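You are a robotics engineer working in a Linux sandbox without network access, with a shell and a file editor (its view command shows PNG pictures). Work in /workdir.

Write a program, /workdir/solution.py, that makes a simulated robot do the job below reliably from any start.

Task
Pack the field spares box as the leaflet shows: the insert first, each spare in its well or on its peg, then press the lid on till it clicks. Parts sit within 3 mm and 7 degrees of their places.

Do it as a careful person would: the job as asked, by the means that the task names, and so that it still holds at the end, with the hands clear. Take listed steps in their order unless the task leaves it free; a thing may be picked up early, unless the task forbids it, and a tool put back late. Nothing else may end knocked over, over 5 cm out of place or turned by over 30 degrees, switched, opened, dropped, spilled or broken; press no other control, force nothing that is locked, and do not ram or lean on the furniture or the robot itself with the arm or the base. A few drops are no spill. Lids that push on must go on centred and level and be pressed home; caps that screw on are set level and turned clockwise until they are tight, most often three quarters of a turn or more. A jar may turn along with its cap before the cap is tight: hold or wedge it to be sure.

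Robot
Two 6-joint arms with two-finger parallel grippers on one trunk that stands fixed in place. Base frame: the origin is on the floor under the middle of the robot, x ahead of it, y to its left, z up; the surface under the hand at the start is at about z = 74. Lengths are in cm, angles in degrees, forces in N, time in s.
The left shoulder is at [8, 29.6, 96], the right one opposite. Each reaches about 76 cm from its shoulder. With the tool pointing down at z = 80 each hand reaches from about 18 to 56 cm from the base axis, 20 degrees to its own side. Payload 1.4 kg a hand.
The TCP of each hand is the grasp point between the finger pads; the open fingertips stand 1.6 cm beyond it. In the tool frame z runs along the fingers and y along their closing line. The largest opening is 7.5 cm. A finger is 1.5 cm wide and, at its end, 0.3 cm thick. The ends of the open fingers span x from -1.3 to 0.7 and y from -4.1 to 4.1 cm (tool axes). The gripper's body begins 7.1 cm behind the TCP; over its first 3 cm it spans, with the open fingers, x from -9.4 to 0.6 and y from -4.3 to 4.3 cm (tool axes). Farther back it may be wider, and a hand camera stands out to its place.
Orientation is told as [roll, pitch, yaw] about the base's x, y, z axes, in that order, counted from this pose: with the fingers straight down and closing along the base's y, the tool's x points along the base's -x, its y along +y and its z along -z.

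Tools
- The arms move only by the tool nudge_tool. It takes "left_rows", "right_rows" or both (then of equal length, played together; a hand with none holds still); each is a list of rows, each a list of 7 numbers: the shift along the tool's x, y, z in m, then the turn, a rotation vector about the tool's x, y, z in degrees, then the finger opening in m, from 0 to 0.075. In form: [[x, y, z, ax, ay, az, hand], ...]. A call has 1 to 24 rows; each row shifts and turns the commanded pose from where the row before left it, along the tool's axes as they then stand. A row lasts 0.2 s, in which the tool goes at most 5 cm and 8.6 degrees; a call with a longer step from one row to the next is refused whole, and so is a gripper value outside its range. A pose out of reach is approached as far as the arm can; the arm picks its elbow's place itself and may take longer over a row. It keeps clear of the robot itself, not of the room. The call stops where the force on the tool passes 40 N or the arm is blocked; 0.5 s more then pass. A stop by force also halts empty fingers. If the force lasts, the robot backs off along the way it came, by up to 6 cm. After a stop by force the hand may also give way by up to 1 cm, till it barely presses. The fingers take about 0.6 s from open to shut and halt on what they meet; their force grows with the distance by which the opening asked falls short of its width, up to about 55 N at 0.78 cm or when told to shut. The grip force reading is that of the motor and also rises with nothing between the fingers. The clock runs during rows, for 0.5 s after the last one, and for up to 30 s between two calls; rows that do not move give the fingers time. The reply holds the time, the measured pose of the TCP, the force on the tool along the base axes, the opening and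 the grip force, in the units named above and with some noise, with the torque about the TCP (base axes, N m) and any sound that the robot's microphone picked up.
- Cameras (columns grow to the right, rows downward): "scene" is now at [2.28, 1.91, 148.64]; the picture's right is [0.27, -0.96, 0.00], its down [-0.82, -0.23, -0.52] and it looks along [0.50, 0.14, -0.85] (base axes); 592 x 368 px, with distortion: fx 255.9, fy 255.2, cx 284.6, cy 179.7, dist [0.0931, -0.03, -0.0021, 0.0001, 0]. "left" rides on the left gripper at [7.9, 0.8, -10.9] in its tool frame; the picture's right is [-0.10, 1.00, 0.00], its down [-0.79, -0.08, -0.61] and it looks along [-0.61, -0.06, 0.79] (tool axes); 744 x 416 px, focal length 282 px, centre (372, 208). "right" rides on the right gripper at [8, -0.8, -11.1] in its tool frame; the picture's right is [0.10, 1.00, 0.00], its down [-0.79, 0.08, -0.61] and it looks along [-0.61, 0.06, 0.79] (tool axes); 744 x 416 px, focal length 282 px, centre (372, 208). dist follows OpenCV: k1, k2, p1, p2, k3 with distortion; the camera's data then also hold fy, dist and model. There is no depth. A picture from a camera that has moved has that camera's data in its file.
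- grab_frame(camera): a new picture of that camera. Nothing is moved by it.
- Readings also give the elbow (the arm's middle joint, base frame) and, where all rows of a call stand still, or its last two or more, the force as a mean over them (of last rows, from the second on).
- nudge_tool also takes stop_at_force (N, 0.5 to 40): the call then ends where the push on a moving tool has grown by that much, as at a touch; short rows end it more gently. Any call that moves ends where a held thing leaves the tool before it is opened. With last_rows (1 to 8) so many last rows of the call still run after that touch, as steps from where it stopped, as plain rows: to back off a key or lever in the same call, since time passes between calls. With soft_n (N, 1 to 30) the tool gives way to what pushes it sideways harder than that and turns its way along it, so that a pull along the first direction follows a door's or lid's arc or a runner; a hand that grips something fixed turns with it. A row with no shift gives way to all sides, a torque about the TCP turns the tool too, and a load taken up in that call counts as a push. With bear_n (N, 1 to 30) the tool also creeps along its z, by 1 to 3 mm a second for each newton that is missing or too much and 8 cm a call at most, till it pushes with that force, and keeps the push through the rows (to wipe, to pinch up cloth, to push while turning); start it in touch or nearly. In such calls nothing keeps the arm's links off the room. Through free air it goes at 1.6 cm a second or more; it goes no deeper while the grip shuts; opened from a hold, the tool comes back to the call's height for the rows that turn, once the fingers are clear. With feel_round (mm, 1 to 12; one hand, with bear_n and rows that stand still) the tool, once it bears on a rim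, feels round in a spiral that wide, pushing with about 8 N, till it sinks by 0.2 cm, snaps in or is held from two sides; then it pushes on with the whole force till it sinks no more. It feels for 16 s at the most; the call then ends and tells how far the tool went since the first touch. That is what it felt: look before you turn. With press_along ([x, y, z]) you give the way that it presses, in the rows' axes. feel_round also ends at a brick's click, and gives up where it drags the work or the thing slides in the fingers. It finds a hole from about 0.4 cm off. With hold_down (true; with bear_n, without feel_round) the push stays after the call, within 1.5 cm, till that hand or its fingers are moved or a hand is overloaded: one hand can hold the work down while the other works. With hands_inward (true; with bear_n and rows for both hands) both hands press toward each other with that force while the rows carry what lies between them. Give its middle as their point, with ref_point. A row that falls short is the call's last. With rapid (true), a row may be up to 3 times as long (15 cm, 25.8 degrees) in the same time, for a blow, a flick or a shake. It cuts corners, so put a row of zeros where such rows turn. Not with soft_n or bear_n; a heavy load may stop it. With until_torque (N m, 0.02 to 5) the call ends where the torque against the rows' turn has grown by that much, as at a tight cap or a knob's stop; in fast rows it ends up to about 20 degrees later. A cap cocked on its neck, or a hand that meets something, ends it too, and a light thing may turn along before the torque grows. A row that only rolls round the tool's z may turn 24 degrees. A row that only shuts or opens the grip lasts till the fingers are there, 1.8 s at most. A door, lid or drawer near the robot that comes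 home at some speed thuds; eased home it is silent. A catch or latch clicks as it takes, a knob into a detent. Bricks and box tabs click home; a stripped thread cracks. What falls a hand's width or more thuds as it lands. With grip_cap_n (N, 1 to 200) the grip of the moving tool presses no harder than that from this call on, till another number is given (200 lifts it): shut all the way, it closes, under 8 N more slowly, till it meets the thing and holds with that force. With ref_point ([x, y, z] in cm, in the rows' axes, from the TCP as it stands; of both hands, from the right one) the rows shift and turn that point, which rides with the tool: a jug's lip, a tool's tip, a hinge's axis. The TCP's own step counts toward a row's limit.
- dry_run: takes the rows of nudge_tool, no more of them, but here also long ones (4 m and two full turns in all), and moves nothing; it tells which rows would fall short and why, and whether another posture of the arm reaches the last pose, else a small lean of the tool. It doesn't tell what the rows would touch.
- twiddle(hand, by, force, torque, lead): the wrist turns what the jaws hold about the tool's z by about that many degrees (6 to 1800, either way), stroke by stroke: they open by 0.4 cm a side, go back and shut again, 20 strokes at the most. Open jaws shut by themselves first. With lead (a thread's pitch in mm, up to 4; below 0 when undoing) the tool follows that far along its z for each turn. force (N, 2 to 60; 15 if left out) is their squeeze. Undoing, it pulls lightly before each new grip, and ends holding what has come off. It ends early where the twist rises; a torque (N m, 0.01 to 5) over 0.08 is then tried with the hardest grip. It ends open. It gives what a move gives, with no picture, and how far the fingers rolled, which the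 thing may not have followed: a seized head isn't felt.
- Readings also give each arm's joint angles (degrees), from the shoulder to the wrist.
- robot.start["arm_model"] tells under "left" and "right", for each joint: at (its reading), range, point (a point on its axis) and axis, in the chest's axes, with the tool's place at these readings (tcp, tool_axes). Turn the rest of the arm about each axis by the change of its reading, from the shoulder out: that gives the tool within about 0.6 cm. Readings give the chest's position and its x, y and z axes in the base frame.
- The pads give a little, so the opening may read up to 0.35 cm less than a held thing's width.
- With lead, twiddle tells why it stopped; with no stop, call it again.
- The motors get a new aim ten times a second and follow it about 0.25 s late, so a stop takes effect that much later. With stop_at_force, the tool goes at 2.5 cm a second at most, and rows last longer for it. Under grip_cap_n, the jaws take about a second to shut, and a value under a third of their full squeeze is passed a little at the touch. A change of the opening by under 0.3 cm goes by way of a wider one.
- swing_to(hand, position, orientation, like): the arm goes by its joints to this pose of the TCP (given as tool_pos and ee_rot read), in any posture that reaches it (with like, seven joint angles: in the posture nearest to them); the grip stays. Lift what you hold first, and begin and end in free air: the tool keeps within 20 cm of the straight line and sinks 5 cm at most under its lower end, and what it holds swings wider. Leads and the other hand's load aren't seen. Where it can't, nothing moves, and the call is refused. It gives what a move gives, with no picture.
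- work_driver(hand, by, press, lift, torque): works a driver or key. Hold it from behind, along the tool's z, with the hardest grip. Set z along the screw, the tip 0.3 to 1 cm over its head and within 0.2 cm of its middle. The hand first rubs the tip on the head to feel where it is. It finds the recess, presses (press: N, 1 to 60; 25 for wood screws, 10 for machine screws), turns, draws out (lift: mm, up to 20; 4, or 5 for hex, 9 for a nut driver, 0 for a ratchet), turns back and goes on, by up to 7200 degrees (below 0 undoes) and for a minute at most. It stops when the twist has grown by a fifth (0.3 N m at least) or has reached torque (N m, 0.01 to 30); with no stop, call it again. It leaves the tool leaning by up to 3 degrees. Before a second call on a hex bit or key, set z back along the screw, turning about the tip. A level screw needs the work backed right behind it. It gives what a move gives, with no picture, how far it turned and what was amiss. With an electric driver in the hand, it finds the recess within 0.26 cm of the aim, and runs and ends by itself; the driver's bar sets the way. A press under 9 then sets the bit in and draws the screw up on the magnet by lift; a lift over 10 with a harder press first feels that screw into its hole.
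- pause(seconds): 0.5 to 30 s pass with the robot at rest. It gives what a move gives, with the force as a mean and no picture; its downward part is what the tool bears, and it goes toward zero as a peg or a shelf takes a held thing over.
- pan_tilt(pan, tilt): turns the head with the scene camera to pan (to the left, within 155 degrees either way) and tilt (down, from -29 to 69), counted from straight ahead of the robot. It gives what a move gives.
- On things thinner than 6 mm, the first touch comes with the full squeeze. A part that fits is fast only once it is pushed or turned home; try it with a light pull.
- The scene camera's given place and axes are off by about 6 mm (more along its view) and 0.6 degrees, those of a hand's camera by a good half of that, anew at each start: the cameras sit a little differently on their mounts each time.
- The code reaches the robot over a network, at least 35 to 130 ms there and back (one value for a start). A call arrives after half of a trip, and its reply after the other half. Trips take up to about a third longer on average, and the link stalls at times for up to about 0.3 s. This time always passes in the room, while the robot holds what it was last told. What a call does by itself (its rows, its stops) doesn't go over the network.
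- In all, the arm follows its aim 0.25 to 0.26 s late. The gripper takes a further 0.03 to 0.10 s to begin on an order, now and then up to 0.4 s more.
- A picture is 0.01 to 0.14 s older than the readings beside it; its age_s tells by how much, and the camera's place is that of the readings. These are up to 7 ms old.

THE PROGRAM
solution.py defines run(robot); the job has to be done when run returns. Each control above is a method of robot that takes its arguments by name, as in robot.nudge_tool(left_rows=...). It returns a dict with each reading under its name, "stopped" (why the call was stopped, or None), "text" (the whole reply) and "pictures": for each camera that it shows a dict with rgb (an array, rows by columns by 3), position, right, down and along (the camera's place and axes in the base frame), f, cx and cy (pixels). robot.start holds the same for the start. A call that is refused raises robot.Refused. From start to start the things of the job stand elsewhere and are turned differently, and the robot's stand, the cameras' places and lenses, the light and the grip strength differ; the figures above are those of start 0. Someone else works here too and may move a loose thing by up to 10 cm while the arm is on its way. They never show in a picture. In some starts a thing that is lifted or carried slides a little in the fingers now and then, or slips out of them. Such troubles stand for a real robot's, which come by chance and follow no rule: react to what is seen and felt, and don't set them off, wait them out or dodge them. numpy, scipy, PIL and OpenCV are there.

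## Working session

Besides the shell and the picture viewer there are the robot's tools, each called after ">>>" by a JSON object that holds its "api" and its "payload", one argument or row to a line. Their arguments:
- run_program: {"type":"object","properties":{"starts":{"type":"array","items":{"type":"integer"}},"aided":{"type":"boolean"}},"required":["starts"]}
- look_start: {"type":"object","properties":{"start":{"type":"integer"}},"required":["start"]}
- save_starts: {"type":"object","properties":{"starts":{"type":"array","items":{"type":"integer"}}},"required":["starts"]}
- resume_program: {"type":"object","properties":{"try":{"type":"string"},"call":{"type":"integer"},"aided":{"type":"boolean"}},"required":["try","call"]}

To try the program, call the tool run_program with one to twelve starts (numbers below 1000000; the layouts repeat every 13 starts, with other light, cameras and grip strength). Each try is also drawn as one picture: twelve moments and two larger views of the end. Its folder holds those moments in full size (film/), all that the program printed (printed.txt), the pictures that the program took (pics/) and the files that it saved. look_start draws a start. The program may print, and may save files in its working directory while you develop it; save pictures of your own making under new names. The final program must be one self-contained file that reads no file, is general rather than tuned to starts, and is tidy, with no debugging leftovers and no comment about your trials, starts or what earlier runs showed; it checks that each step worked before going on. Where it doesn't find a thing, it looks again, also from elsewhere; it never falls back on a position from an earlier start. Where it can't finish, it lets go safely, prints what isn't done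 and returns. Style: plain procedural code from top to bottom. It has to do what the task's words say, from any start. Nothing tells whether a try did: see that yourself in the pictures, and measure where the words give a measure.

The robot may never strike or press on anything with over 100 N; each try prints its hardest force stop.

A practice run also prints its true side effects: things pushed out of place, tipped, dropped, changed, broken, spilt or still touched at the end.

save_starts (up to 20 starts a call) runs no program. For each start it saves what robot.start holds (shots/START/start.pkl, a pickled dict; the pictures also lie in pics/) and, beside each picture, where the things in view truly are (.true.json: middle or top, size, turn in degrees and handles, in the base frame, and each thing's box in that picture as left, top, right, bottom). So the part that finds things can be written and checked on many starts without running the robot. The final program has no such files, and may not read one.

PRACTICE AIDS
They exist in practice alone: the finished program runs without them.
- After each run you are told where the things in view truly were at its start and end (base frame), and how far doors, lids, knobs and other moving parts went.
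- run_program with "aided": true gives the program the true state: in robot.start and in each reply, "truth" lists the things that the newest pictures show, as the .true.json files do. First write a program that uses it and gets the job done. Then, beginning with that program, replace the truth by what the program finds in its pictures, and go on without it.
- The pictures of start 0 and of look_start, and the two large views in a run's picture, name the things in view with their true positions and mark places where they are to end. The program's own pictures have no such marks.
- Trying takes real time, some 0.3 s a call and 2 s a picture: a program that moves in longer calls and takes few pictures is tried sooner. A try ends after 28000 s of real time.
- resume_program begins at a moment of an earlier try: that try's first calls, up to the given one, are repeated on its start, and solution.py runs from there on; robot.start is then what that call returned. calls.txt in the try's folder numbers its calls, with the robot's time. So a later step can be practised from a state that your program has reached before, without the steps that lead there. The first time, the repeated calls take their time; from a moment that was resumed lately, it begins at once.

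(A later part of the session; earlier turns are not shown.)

```bash
cd /workdir; cat src/c_filter.py src/d_vision.py
```

```text
# ---------------------------------------------------------------- the estimate
# Frames hang on one another: a thing on the room, on the box or on a hand; a
# hand on its arm's foot; a camera on its hand. Each has six error states, and
# each arm sixteen more: joint offsets, flex under its weight and gear play.

ARM_SPREAD = np.r_[1, 1, 1, 3, 3, 4, [0.3] * 4, [0.05] * 6]
ARM_USUAL = np.r_[[0.0] * 6, 0.2, 0.3, 0.35, 0.5, 0.18, 0.07, 0.05, 0.07, 0.13, 0.1]
WOBBLE = np.diag(np.r_[[0.04] * 3, np.radians([0.12] * 3)] ** 2)
STATES = 200
FRAMES, ARMS, STATE = {}, {}, {}


def doubt(across, up, tilt, yaw, axes=np.eye(4)):
    """The covariance of a pose, from its standard deviations in the given axes."""
    factor = adjoint(axes) * np.r_[across, across, up, np.radians([tilt, tilt, yaw])]
    return factor @ factor.T


def room_axes(pose):
    """The room's axes at a pose's origin, as seen from that pose."""
    return inverse(pose) @ shift(*pose[:3, 3])


def set_frame(name, parent, pose, cov, **more):
    """Places a frame anew, forgetting what was known of it."""
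    if name not in FRAMES:
        first = 2 * len(ARM_SPREAD) + 6 * len(FRAMES)
        FRAMES[name] = dict(states=slice(first, first + 6))
    FRAMES[name].update(more, parent=parent, pose=pose)
    own = FRAMES[name]['states']
    STATE['cov'][own] = STATE['cov'][:, own] = 0
    STATE['cov'][own, own] = cov


def is_lost(name):
    """Whether a frame's place is unknown, or that of one it hangs on."""
    return name is not None and (name not in FRAMES or FRAMES[name].get('lost') or is_lost(FRAMES[name]['parent']))


def loosen(name, cov):
    own = FRAMES[name]['states']
    STATE['cov'][own, own] += cov


def rehang(name, parent):
    """Hangs a frame on another parent without moving it or losing what is known."""
    pose, slope = between(parent, name)
    change = np.eye(STATES)
    change[FRAMES[name]['states']] = slope
    STATE['cov'] = change @ STATE['cov'] @ change.T
    FRAMES[name].update(parent=parent, pose=pose)


def joint_errors(hand, joints, lag):
    """How each of an arm's states adds to its joint angles."""
    tool, axes, points = arm_chain(hand, joints)
    weight_at = carry(tool, np.array([2.0, 0, -11]))
    lever = np.einsum('ij,ij->i', axes, np.cross(weight_at - points, [0, 0, -1])) / [1, 40, 25, 10, 10, 1]
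    return np.c_[np.eye(6), np.diag(lever)[:, 1:5], -np.diag(np.r_[np.clip(lag[0] / 0.3, -1, 1), lag[1:]])]


def note_joints(hand, joints):
    """Takes in a reading. The part of the arm's error that follows no rule fades as it moves or is led anew."""
    arm, own = ARMS[hand], FRAMES[hand]['states']
    lag = arm['command'] - joints
    kept = np.exp(-np.linalg.norm(joints - arm['joints']) / 25 - np.linalg.norm(lag - arm['lag']) / 12)
    STATE['cov'][own] *= kept
    STATE['cov'][:, own] *= kept
    loosen(hand, WOBBLE * (1 - kept ** 2))
    FRAMES[hand]['pose'] = as_pose(kept * as_step(FRAMES[hand]['pose']))
    arm.update(joints=joints, lag=lag, effect=joint_errors(hand, joints, lag), chain=None)


def locate(name):
    """A frame's pose in the room, and its twist for a change of each state."""
    if name is None:
        return np.eye(4), np.zeros((6, STATES))
    frame = FRAMES[name]
    pose, slope = locate(frame['parent'])
    if name in ARMS:
        arm = ARMS[name]
        if arm['chain'] is None:
            tool, axes, points = arm_chain(name, arm['joints'] + arm['effect'] @ arm['errors'])
            arm['chain'] = tool, np.radians(np.c_[np.cross(points, axes), axes].T) @ arm['effect']
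        slope[:, arm['states']] = adjoint(pose) @ arm['chain'][1]
        pose = pose @ arm['chain'][0]
    pose = pose @ frame['pose']
    slope[:, frame['states']] = adjoint(pose)
    return pose, slope


def where(name):
    return locate(name)[0]


def between(first, second):
    """The second frame as seen from the first, and its step for a change of each state."""
    (pose_a, slope_a), (pose_b, slope_b) = locate(first), locate(second)
    return inverse(pose_a) @ pose_b, adjoint(inverse(pose_b)) @ (slope_b - slope_a)


def learn(slope, information, pull):
    """Kalman update by a measurement of one relative pose, given in information form."""
    cov = STATE['cov']
    gain = cov @ slope.T @ np.linalg.inv(information @ slope @ cov @ slope.T + np.eye(6))
    change = gain @ pull
    cov = cov - gain @ information @ slope @ cov
    STATE['cov'] = (cov + cov.T) / 2
    for frame in FRAMES.values():
        frame['pose'] = frame['pose'] @ as_pose(change[frame['states']])
    for arm in ARMS.values():
        arm.update(errors=arm['errors'] + change[arm['states']], chain=None)


def read_tool(reply, hand):
    pose = shift(*reply[hand + '_tool_pos'])
    pose[:3, :3] = Rotation.from_euler('xyz', reply[hand + '_ee_rot'], degrees=True).as_matrix()
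    return pose @ DOWN


def joints_near(hand, joints, spread_of_joints, pose):
    """The joint angles that agree best with a reading of them and a reading of the tool's pose."""
    tool, axes, points = arm_chain(hand, joints)
    weights = 1 / np.r_[[0.012] * 3, np.radians([0.04] * 3)]
    slope = np.radians(np.c_[np.cross(axes, tool[:3, 3] - points), axes]) * weights
    miss = np.r_[pose[:3, 3] - tool[:3, 3], as_step(pose @ inverse(tool))[3:]] * weights
    return joints + np.linalg.solve(slope @ slope.T + np.eye(6) / spread_of_joints ** 2, slope @ miss)


def read_joints(reply, hand):
    return joints_near(hand, np.delete(reply[hand + '_joint angles'], 2), 0.035, read_tool(reply, hand))


def read_camera(picture):
    pose = shift(*picture['position'])
    pose[:3, :3] = Rotation.from_matrix(np.transpose([picture['right'], picture['down'], picture['along']])).as_matrix()
    return pose


def begin_estimate(start):
    FRAMES.clear()
    STATE.update(cov=np.zeros((STATES, STATES)), random=np.random.default_rng(0))
    for k, hand in enumerate(SIDE):
        tool = read_tool(start, hand)
        joints, own = read_joints(start, hand), slice(k * len(ARM_SPREAD), (k + 1) * len(ARM_SPREAD))
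        mount = inverse(tool) @ read_camera(start['pictures'][hand])
        ARMS[hand] = dict(states=own, errors=ARM_USUAL.copy(), joints=joints, command=joints, lag=0, mount=mount)
        STATE['cov'][own, own] = np.diag(ARM_SPREAD ** 2)
        set_frame(hand + ' foot', None, np.eye(4), doubt(0.5, 0.5, 0.4, 0.2, shift(6, 30 * SIDE[hand], 96)))
        set_frame(hand, hand + ' foot', np.eye(4), WOBBLE, model=gripper_model(start[hand + '_grip_width']))
        set_frame(hand + ' camera', hand, mount, doubt(0.25, 0.6, 0.35, 0.35))
        note_joints(hand, joints)


# ---------------------------------------------------------------- fitting models to a picture

GAMMA = 2.3


def colour_maps(image):
    """For each colour, how well every pixel has it (0 to 1). Glare bleaches green and blue, and turns orange yellow."""
    hue, saturation, value = cv2.split(cv2.cvtColor(np.clip(image / 255, 0, 1), cv2.COLOR_RGB2HSV))
    maps = [np.zeros_like(hue)]
    for middle, half, dullest, richest, darkest, brightest in COLOURS:
        outside = [(np.abs((hue - middle + 180) % 360 - 180) - half) / (0.6 * half),
                   (dullest - saturation) / (0.3 * dullest + 0.05), (saturation - richest) / 0.15,
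                   (darkest - value) / 0.15, (value - brightest) / 0.2]
        maps.append(np.clip(1 - np.max(outside, axis=0), 0, 1))
    glare = 0.6 * ((value > 0.75) & (saturation < 0.2))
    for colour in (GREEN, BLUE):
        maps[colour] = np.maximum(maps[colour], glare)
    maps[ORANGE] = np.maximum(maps[ORANGE], 0.7 * ((value > 0.92) & (hue < 62) & (saturation > 0.08)))
    return [colour_map.astype(np.float32) for colour_map in maps]


def prepare(camera, picture):
    """Undistorts a picture and maps its edges (as doubled angles, at three blurs) and its colours."""
    lens = np.array([[picture['f'], 0, picture['cx'] - 0.5],
                     [0, picture.get('fy', picture['f']), picture['cy'] - 0.5], [0, 0, 1]])
    rgb = np.asarray(picture['rgb'], np.float32)
    if 'dist' in picture:
        maps = cv2.initUndistortRectifyMap(lens, np.array(picture['dist'], float), None, lens, rgb.shape[1::-1], cv2.CV_32F)
        rgb = cv2.remap(rgb, *maps, cv2.INTER_CUBIC, borderMode=cv2.BORDER_REPLICATE)
    image = cv2.GaussianBlur(rgb, (0, 0), 0.6)
    dx, dy = cv2.Scharr(image, -1, 1, 0) / 32, cv2.Scharr(image, -1, 0, 1) / 32
    xx, yy, xy = (dx * dx).sum(2), (dy * dy).sum(2), (dx * dy).sum(2)
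    faint = np.hypot(1.5 * np.sqrt(np.median(xx + yy)), 0.04 * image.mean(2)).astype(np.float32)
    edges = np.dstack([xx - yy, 2 * xy]) / (xx + yy + faint ** 2 + 0.1)[..., None]
    return dict(camera=camera + ' camera', image=image, faint=faint, focal=np.diag(lens)[:2], centre=lens[:2, 2],
                edges=[edges] + [cv2.GaussianBlur(edges, (0, 0), blur) for blur in (1.2, 2.5)],
                colours=colour_maps(image), light=cv2.GaussianBlur((rgb.clip(0) / 255) ** GAMMA, (0, 0), 0.6))


def project(shot, points):
    return points[..., :2] / np.maximum(points[..., 2:], 0.1) * shot['focal'] + shot['centre']


def sample(image, pixels, method=cv2.INTER_LINEAR):
    """Values at an array (rows by columns by 2) of pixel positions; zero outside the picture."""
    return cv2.remap(image, pixels.astype(np.float32), None, method)


def in_picture(shot, points, border=3):
    pixels = project(shot, points)
    last = np.array(shot['image'].shape[1::-1]) - 1
    return (points[..., 2] > 2) & (pixels > border).all(-1) & (pixels < last - border).all(-1)


def blocked(model, eye, points, grow):
    """Which points lie in or behind a model's solids, seen from eye (all in the model's axes)."""
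    rays = points - eye
    nearest = np.clip(rays @ (model['middle'] - eye) / (rays * rays).sum(1), 0, 1)
    near = np.linalg.norm(eye + nearest[:, None] * rays - model['middle'], axis=1) < model['radius'] + 0.3
    result = np.zeros(len(points), bool)
    if near.any():
        normals, offsets = model['planes'][..., :3], model['planes'][..., 3] - grow
        approach = np.tensordot(rays[near], normals, (1, 2)) + 1e-9
        meets = -(normals @ eye + offsets) / approach
        enters = np.where(approach < 0, meets, 0).max(2)
        result[near] = (enters < np.where(approach > 0, meets, 1).min(2).clip(max=1)).any(1)
    return result


def scenery(shot, without=()):
    """The models that may hide something, each with its pose in the camera's axes."""
    back = inverse(where(shot['camera']))
    return [(frame['model'], back @ where(name)) for name, frame in FRAMES.items()
            if 'model' in frame and name not in without and not is_lost(name)]


def crease_points(creases, eye):
    """Where creases show from the eye, and which do. Close up, a rounded one is sharp only as an outline."""
    first, second, sight = creases[:, 6:9], creases[:, 9:], eye - creases[:, :3]
    facing_first, facing_second = (first * sight).sum(1, keepdims=True), (second * sight).sum(1, keepdims=True)
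    radius = np.linalg.norm(first, axis=1, keepdims=True)
    outward = unit(np.abs(facing_second) * first + np.abs(facing_first) * second)
    sharp = (facing_first * facing_second <= 0)[:, 0] | (radius[:, 0] < 0.003 * np.linalg.norm(sight, axis=1))
    return creases[:, :3] - first - second + radius * outward, sharp


def shown_points(shot, model, pose, others, most):
    """A model's edge points and colour spots that show at this pose, and how many edge points could."""
    eye, skin = inverse(pose)[:3, 3], model['skin']
    sight = unit(eye - skin[:, :3])
    facing = (sight * skin[:, 3:6]).sum(1)
    limb = skin[:, 7] * (np.abs(facing) < 0.087 * np.linalg.norm(sight[:, :2], axis=1)) > 0
    places, sharp = crease_points(model['creases'], eye)
    edges = np.r_[np.c_[model['creases'][:, :6], places][sharp],
                  np.c_[skin[limb, :3], unit(np.cross(skin[limb, 3:6], sight[limb])), skin[limb, :3]]]
    spots = skin[(facing > 0.35) & (skin[:, 6] != ANY)]
    edges, spots = edges[::len(edges) // (2 * most) + 1], spots[::len(spots) // (most // 4) + 1]
    points = np.r_[edges[:, :3], spots[:, :3]]
    bare = ~blocked(model, eye, points, -0.01)
    seen = carry(pose, points)
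    shown = bare & in_picture(shot, seen)
    for other, other_pose in others:
        if shown.any():
            camera = inverse(other_pose)
            shown[shown] = ~blocked(other, camera[:3, 3], carry(camera, seen[shown]), 0.1)
    return edges[shown[:len(edges)]], spots[shown[len(edges):]], bare[:len(edges)].sum()


def outlook(shot, group, pose, others=(), most=400):
    """What a group of models, each with its pose in the group, shows at this pose (camera axes)."""
    placed = [(model, pose @ inside) for model, inside in group]
    points, directions, spots, colours, could = [], [], [], [], 0
    for k, (model, inside) in enumerate(group):
        edge, spot, bare = shown_points(shot, *placed[k], [*others, *placed[:k], *placed[k + 1:]], most)
        points.append(carry(inside, edge[:, 6:]))
        directions.append(edge[:, 3:6] @ inside[:3, :3].T)
        spots.append(carry(inside, spot[:, :3]))
        colours.append(spot[:, 6].astype(int))
        could += bare
    points, directions = np.vstack(points), np.vstack(directions)
    pixels = project(shot, carry(pose, points))
    du, dv = unit(project(shot, carry(pose, points + 0.01 * directions)) - pixels).T
    return dict(points=points, pixels=pixels, normals=np.c_[dv, -du], doubled=np.c_[dv * dv - du * du, -2 * du * dv],
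                spots=np.vstack(spots), colours=np.concatenate(colours), share=len(points) / max(1, could))


def pixel_slopes(shot, pose, points, normals):
    """How far each edge point moves across its edge, in pixels, for a small step of the model."""
    seen = carry(pose, points)
    across = normals * shot['focal'] / seen[:, 2:]
    push = np.c_[across, -(across * seen[:, :2]).sum(1) / seen[:, 2]] @ pose[:3, :3]
    return np.c_[push, np.cross(points, push)]


def edge_scores(shot, view, pose, steps, blur):
    """How well the model's edges lie on the picture's after each of these steps."""
    keep = slice(None, None, len(view['points']) // 100 + 1)
    points = view['points'][keep]
    moved = points + steps[:, None, :3] + np.cross(steps[:, None, 3:], points)
    return (sample(shot['edges'][blur], project(shot, carry(pose, moved))) * view['doubled'][keep]).sum(2).mean(1)


def colour_scores(shot, view, pose, shifts):
    """How well the picture has the model's colours after each of these shifts."""
    total, weight = np.zeros(len(shifts)), 1e-9
    for colour in set(view['colours']):
        spots = view['spots'][view['colours'] == colour]
        pixels = project(shot, carry(pose, spots[::len(spots) // 16 + 1] + shifts[:, None]))
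        worth = min(len(spots), 6) * (2 if colour < PALE else 1)
        total += worth * sample(shot['colours'][colour], pixels).mean(1)
        weight += worth
    return total / weight


def rough_step(shot, view, pose, cov):
    """The likeliest of many random steps of the model, narrowed down from coarse to fine."""
    slopes = pixel_slopes(shot, pose, view['points'], view['normals'])
    stiffness = slopes.T @ slopes / len(slopes)
    vagueness = np.sqrt(np.trace(stiffness @ cov))
    best, unlikely = np.zeros(6), np.linalg.inv(cov)
    for blur, width, count in ((2, np.inf, 5000), (2, 5, 1000), (1, 2, 500)):
        if vagueness > (6 if width == np.inf else width / 2):
            narrowed = np.linalg.inv(unlikely + stiffness / width ** 2)
            steps = np.r_[[best], best + STATE['random'].normal(size=(count, 6)) @ np.linalg.cholesky(narrowed).T]
            scores = edge_scores(shot, view, pose, steps, blur) - 0.003 * ((steps @ unlikely) * steps).sum(1)
            best = steps[scores.argmax()]
    return best


def nearest_edges(shot, view, reach):
    """For each edge point, how far along its normal the picture's edge lies, and whether there is one.
    It is sought in linear light, where blur does not shift it toward the dark side."""
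    offsets = np.arange(-reach - 1, reach + 1.01, 0.5)
    normals = view['normals']
    line = view['pixels'][:, None] + offsets[:, None] * normals[:, None]
    along = normals[:, None, ::-1] * [1, -1]
    profile = sum(sample(shot['light'], line + k * along, cv2.INTER_CUBIC) for k in (-0.8, 0, 0.8)) / 3
    profile *= 255 / GAMMA * profile.mean(1, keepdims=True).clip(0.002) ** (1 / GAMMA - 1)
    faint = sample(shot['faint'], line).mean(1, keepdims=True) + 0.3
    strength = np.linalg.norm(profile[:, 2:] - profile[:, :-2], axis=2) / faint
    before, here, after = strength[:, :-2], strength[:, 1:-1], strength[:, 2:]
    aligned = (sample(shot['edges'][0], line[:, 2:-2]) * view['doubled'][:, None]).sum(2)
    merit = (here >= before) & (here > after) & (aligned > 0.2)
    merit = merit * np.minimum(here, 4) * np.exp(-2 * (offsets[2:-2] / reach) ** 2)
    pick = np.arange(len(merit)), merit.argmax(1)
    between_samples = (before - after)[pick] / np.minimum((before - 2 * here + after)[pick], -1e-6) / 4
    return offsets[2:-2][pick[1]] + between_samples.clip(-0.5, 0.5), merit[pick] > 0


def fit(shot, group, pose, cov, others):
    """Fits a group of models to the picture, from a pose (camera axes) known to within cov. None if too little shows."""
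    cov = cov + np.eye(6) * 1e-9
    view = outlook(shot, group, pose, others)
    if len(view['points']) < 12:
        return None
    step = rough_step(shot, view, pose, cov)
    for reach in (4, 2.5, 1.5):
        now = pose @ as_pose(step)
        view = outlook(shot, group, now, others)
        if len(view['points']) < 12:
            return None
        gaps, found = nearest_edges(shot, view, reach)
        slopes = pixel_slopes(shot, now, view['points'], view['normals'])
        wanted = gaps + slopes @ step
        distinct = len(np.unique(view['pixels'] // 4, axis=0))
        worth = min(distinct, 40) / len(gaps) / 0.4 ** 2
        for _ in range(4):
            weights = worth * found / (1 + ((wanted - slopes @ step) / (0.3 * reach)) ** 2)
            information, pull = slopes.T @ (weights[:, None] * slopes), slopes.T @ (weights * wanted)
            step = np.linalg.solve(cov @ information + np.eye(6), cov @ pull)
    misses = wanted - slopes @ step
    return dict(view, pose=pose @ as_pose(step), information=information, pull=pull, distinct=distinct,
                misses=misses, found=found, slopes=slopes, weights=weights, wanted=wanted, step=step,  # DEV
                surprise=step @ np.linalg.solve(cov, step), edge_match=np.mean(found / (1 + (misses / 0.8) ** 4)),
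                colour_match=colour_scores(shot, view, now, np.zeros((1, 3)))[0])
```

```bash
cd /workdir; cat src/e_seeing.py src/f_finding.py
```

```text
# ---------------------------------------------------------------- keeping track of things

PAD = np.array([0.1, 0.0, 1.3])
SLIDE = np.diag(np.r_[0.25, 0.02, 0.35, np.radians([1, 7, 3])] ** 2)


def things():
    """The things whose places are known, the large ones first and the trays last."""
    names = [name for name, frame in FRAMES.items() if 'kind' in frame and not is_lost(name)]
    return sorted(names, key=lambda name: (name.endswith('tray'), -FRAMES[name]['model']['radius']))


def held_by(hand):
    return [name for name in things() if FRAMES[name]['parent'] == hand]


def slack(name):
    """The covariance of how a thing may have shifted: in the fingers, in its seat or on the table."""
    frame = FRAMES[name]
    if frame['parent'] in ARMS:
        at_pads = adjoint(inverse(frame['pose']) @ shift(*PAD))
        return at_pads @ SLIDE @ at_pads.T
    if frame['parent'] is None:
        return doubt(0.5, 0.02, 0.1, 4, room_axes(frame['pose']))
    return doubt(0.12, 0.05, 0.3, 0.5) if name in LARGE else doubt(0.1, 0.25, 7, 10)


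def fit_frames(shot, names, extra=0):
    """Fits these frames' models as one rigid group, from where they are believed to be."""
    pose, slope = between(shot['camera'], names[0])
    group = [(FRAMES[name]['model'], between(names[0], name)[0]) for name in names]
    result = fit(shot, group, pose, slope @ STATE['cov'] @ slope.T + extra, scenery(shot, names))
    return result and dict(result, slope=slope)


def shows(result):
    return result is not None and (result['share'] > 0.4 or result['distinct'] >= 45)


def credit(result, held):
    """How well a fit's edges match; nothing if it is too far from what was expected or has the wrong colours."""
    if not shows(result) or result['surprise'] > (12 if held else 25):
        return 0
    return result['edge_match'] * (result['colour_match'] > 0.3 or result['edge_match'] > 0.7 or len(result['spots']) < 6)


def follow(shot, name):
    """Finds a thing again, in its place or clearly shifted from it, and learns from it.
    Gives 'seen', or 'missing' if it should have shown plainly, else 'hidden'."""
    result, held = fit_frames(shot, [name]), FRAMES[name]['parent'] in ARMS
    shot['fits'][name] = result  # DEV
    if not shows(result):
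        return 'hidden'
    plain, match = result['share'] > 0.65 or result['distinct'] > 100, credit(result, held)
    if match < 0.7 and (name in LARGE or result['pose'][2, 3] < 35):
        shifted = fit_frames(shot, [name], slack(name))
        if credit(shifted, held) > max(0.5 if plain else 0.65, (match + 0.2) * (match > 0.4)):
            result, match = shifted, credit(shifted, held)
            shot['fits'][name] = result  # DEV
            loosen(name, slack(name))
    if match <= 0.4:
        return 'missing' if plain else 'hidden'
    trust = 0.02 if name.endswith('tray') else 1
    learn(result['slope'], trust * result['information'], trust * result['pull'])
    return 'seen'


def find_fingers(shot, hand):
    """Learns from the empty fingers how the camera sits on the hand."""
    result = fit_frames(shot, [hand])
    shot['fits'][hand] = result  # DEV
    if result and result['edge_match'] > 0.5 and result['surprise'] < 40:
        learn(result['slope'], result['information'] / 4, result['pull'] / 4)


def find_bearings(shot):
    """While a camera's aim is still vague, sets it roughly by all that it shows."""
    names = [name for name in things() if FRAMES[name]['parent'] not in ARMS]
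    if names:
        slope = between(shot['camera'], names[0])[1][3:]
        if np.trace(slope @ STATE['cov'] @ slope.T) > np.radians(2.5) ** 2:
            result = fit_frames(shot, names)
            if not result or result['edge_match'] < 0.35 or result['distinct'] < 100:
                return False
            learn(result['slope'], result['information'] / 50, result['pull'] / 50)
    return True


def digest(camera, picture):
    """Updates the estimate by a picture; the shot that comes back tells what was seen in it."""
    shot = dict(prepare(camera, picture), status={})
    shot['fits'] = {}  # DEV
    if camera in ARMS:
        arm = ARMS[camera]
        note_joints(camera, joints_near(camera, arm['joints'], 0.05, read_camera(picture) @ inverse(arm['mount'])))
        if not held_by(camera):
            find_fingers(shot, camera)
    else:
        set_frame(shot['camera'], None, read_camera(picture), doubt(0.4, 0.9, 0.5, 0.5))
    shot['aimed'] = find_bearings(shot)
    if shot['aimed']:
        for name in things():
            shot['status'][name] = follow(shot, name)
    return shot


def look(robot, camera):
    return digest(camera, robot.grab_frame(camera=camera)['pictures'][camera])


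# ---------------------------------------------------------------- searching a picture for things

LARGE = ['insert', 'lid', 'box', 'lid tray', 'picking tray']
SPARES = ['pot', 'oil', 'reel', 'primer', 'filter 1', 'filter 2', 'nut 1', 'nut 2', 'sprocket']
BENCH = (48, 5), (24, 60)
LEAST_RATING = {'picking tray': 0.6, 'box': 0.9, 'nut': 1.15}


def kind_of(name):
    return name.rstrip(' 12')


def grid(centre, half, step):
    """Points a step apart on a level rectangle."""
    xs, ys = (c + step * np.arange(-round(h / step), round(h / step) + 1) for c, h in zip(centre, half))
    return np.dstack(np.meshgrid(xs, ys)).reshape(-1, 2)


def covers(name, point, margin=0.0):
    """Whether a point lies over a known thing's footprint."""
    if name not in things():
        return False
    inside = carry(inverse(where(name)), np.r_[point[:2], TABLE])
    return (np.abs(inside[:2]) < FRAMES[name]['model']['size'][:2] / 2 + margin).all()


def ground(kind, point):
    """The height at which a thing of this kind would stand there."""
    if kind == 'box' or kind.endswith('tray'):
        return TABLE
    if kind not in LARGE and covers('insert', point):
        return where('insert')[2, 3] + INSERT['top']
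    on_tray = covers('lid tray', point) or covers('picking tray', point)
    return TABLE + TRAY_FLOOR * (on_tray or (kind in LARGE and 'lid tray' not in things()))


def rests(kind, step, lying):
    """The poses in which a thing may rest on the origin, about a step apart at its rim."""
    model, pose = MODELS[kind], np.eye(4)
    if lying:
        pose = shift(z=model['size'][0] / 2) @ turn('y', 90) @ turn('z', 90) @ shift(*-model['middle'])
    whole = 360 if lying else model['symmetry']
    count = int(np.radians(whole) * model['radius'] / step / 1.5) + 1
    return [turn('z', whole * k / count) @ pose for k in range(count)]


def guesses(shot, kind, area, lying):
    """Poses within an area (centre and half sizes) where the picture has a thing's colours and outline, best first."""
    model, camera = MODELS[kind], where(shot['camera'])
    tile, blur, farthest = (10, 2, 150) if kind in LARGE else (5, 1, 48)
    found, jitter = [], np.array([0.5, 0.5, 0, 0, 0, 0.75 / model['radius']])
    for spot in grid(*area, tile):
        spot = np.r_[spot, ground(kind, spot)]
        seen = inverse(camera) @ shift(*spot)
        if not in_picture(shot, seen[:3, 3], -20) or seen[2, 3] > farthest:
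            continue
        step = 2 * blur * seen[2, 3] / shot['focal'][0]
        steps = np.pad(grid((0, 0), (tile / 2, tile / 2), step), ((0, 0), (0, 4)))
        for rest in rests(kind, step, lying):
            view = outlook(shot, [(model, rest)], seen, most=100)
            colours = colour_scores(shot, view, seen, steps[:, :3])
            if view['share'] < 0.5 or colours.max() < 0.25:
                break
            likely = np.nonzero(colours > colours.max() - 0.35)[0]
            scores = edge_scores(shot, view, seen, steps[likely], blur) + 0.15 * colours[likely]
            if scores.max() > 0.25:
                best = np.repeat(likely[np.argsort(-scores)[:6]], 30)
                finer = steps[best] + STATE['random'].uniform(-step, step, (len(best), 6)) * jitter
                scores = edge_scores(shot, view, seen, finer, blur - 1) + 0.15 * colours[best]
                found.append((scores.max(), shift(*spot) @ as_pose(finer[scores.argmax()]) @ rest, spot[2]))
    for _, pose, level in sorted(found, key=lambda entry: -entry[0]):
        ray = pose[:3, 3] - camera[:3, 3]
        yield shift(*ray / ray[2] * (ground(kind, pose[:3, 3]) - level)) @ pose


def is_free(kind, pose):
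    """Whether no known thing is where this one would be."""
    middle = carry(pose, MODELS[kind]['middle'])
    for name in things():
        other = FRAMES[name]['model']
        if name in LARGE:
            packing = name != 'lid' and kind not in LARGE and FRAMES['insert']['parent'] == 'box'
            taken = name.endswith('tray') == kind.endswith('tray') and covers(name, middle, 0.5) and not packing
        else:
            gap = np.linalg.norm(carry(where(name), other['middle']) - middle)
            taken = kind not in LARGE and gap < 0.45 * (other['size'][0] + MODELS[kind]['size'][0])
        if taken:
            return False
    return True


def rating(result):
    return result['edge_match'] + result['colour_match'] / 2 if result else 0


def candidates(shot, kind, area, lying):
    """A few different guesses at a thing, each fitted to the picture and rated."""
    model, camera, tried, rated = MODELS[kind], inverse(where(shot['camera'])), [], []
    for pose in guesses(shot, kind, area, lying):
        if len(tried) == 6:
            break
        apart = [as_step(inverse(other) @ pose) for other in tried]
        if is_free(kind, pose) and all(np.linalg.norm(step[:3]) > 0.3 * model['radius']
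                                       or (kind != 'nut' and np.linalg.norm(step[3:]) > 1) for step in apart):
            tried.append(pose)
            spread_of_guess = (0.6, 0.2, 0.3, 3) if kind in LARGE else (0.15, 0.1, 5 * lying, 8)
            result = fit(shot, [(model, np.eye(4))], camera @ pose, doubt(*spread_of_guess, room_axes(pose)), scenery(shot))
            if result and result['share'] > 0.5:
                rated.append(dict(result, kind=kind, guess=pose, rating=rating(result)))
    return rated


def take_up(shot, name, candidate):
    """Enters a thing that has been found into the estimate."""
    kind, pose = candidate['kind'], candidate['guess']
    set_frame(name, None, pose, doubt(3, 0.04, 0.1 if lean(pose) < 45 else 5, 15, room_axes(pose)),
              model=MODELS[kind], kind=kind, lost=False)
    learn(between(shot['camera'], name)[1], candidate['information'], candidate['pull'])
    shot['status'][name] = 'seen'


def search(shot, names, area=BENCH, lying=False, leniency=0.0):
    """Searches a picture for those of these things that are lost and takes up the ones it is sure of."""
    lost = [name for name in names if is_lost(name)]
    kinds = sorted(set(map(kind_of, lost))) if shot['aimed'] else []
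    rated = [candidate for kind in kinds for candidate in candidates(shot, kind, area, lying)]
    for candidate in sorted(rated, key=lambda candidate: -candidate['rating']):
        kind = candidate['kind']
        wanted = [name for name in lost if kind_of(name) == kind and is_lost(name)]
        if wanted and candidate['rating'] > LEAST_RATING.get(kind, 1.0) - leniency and is_free(kind, candidate['guess']):
            take_up(shot, wanted[0], candidate)
```

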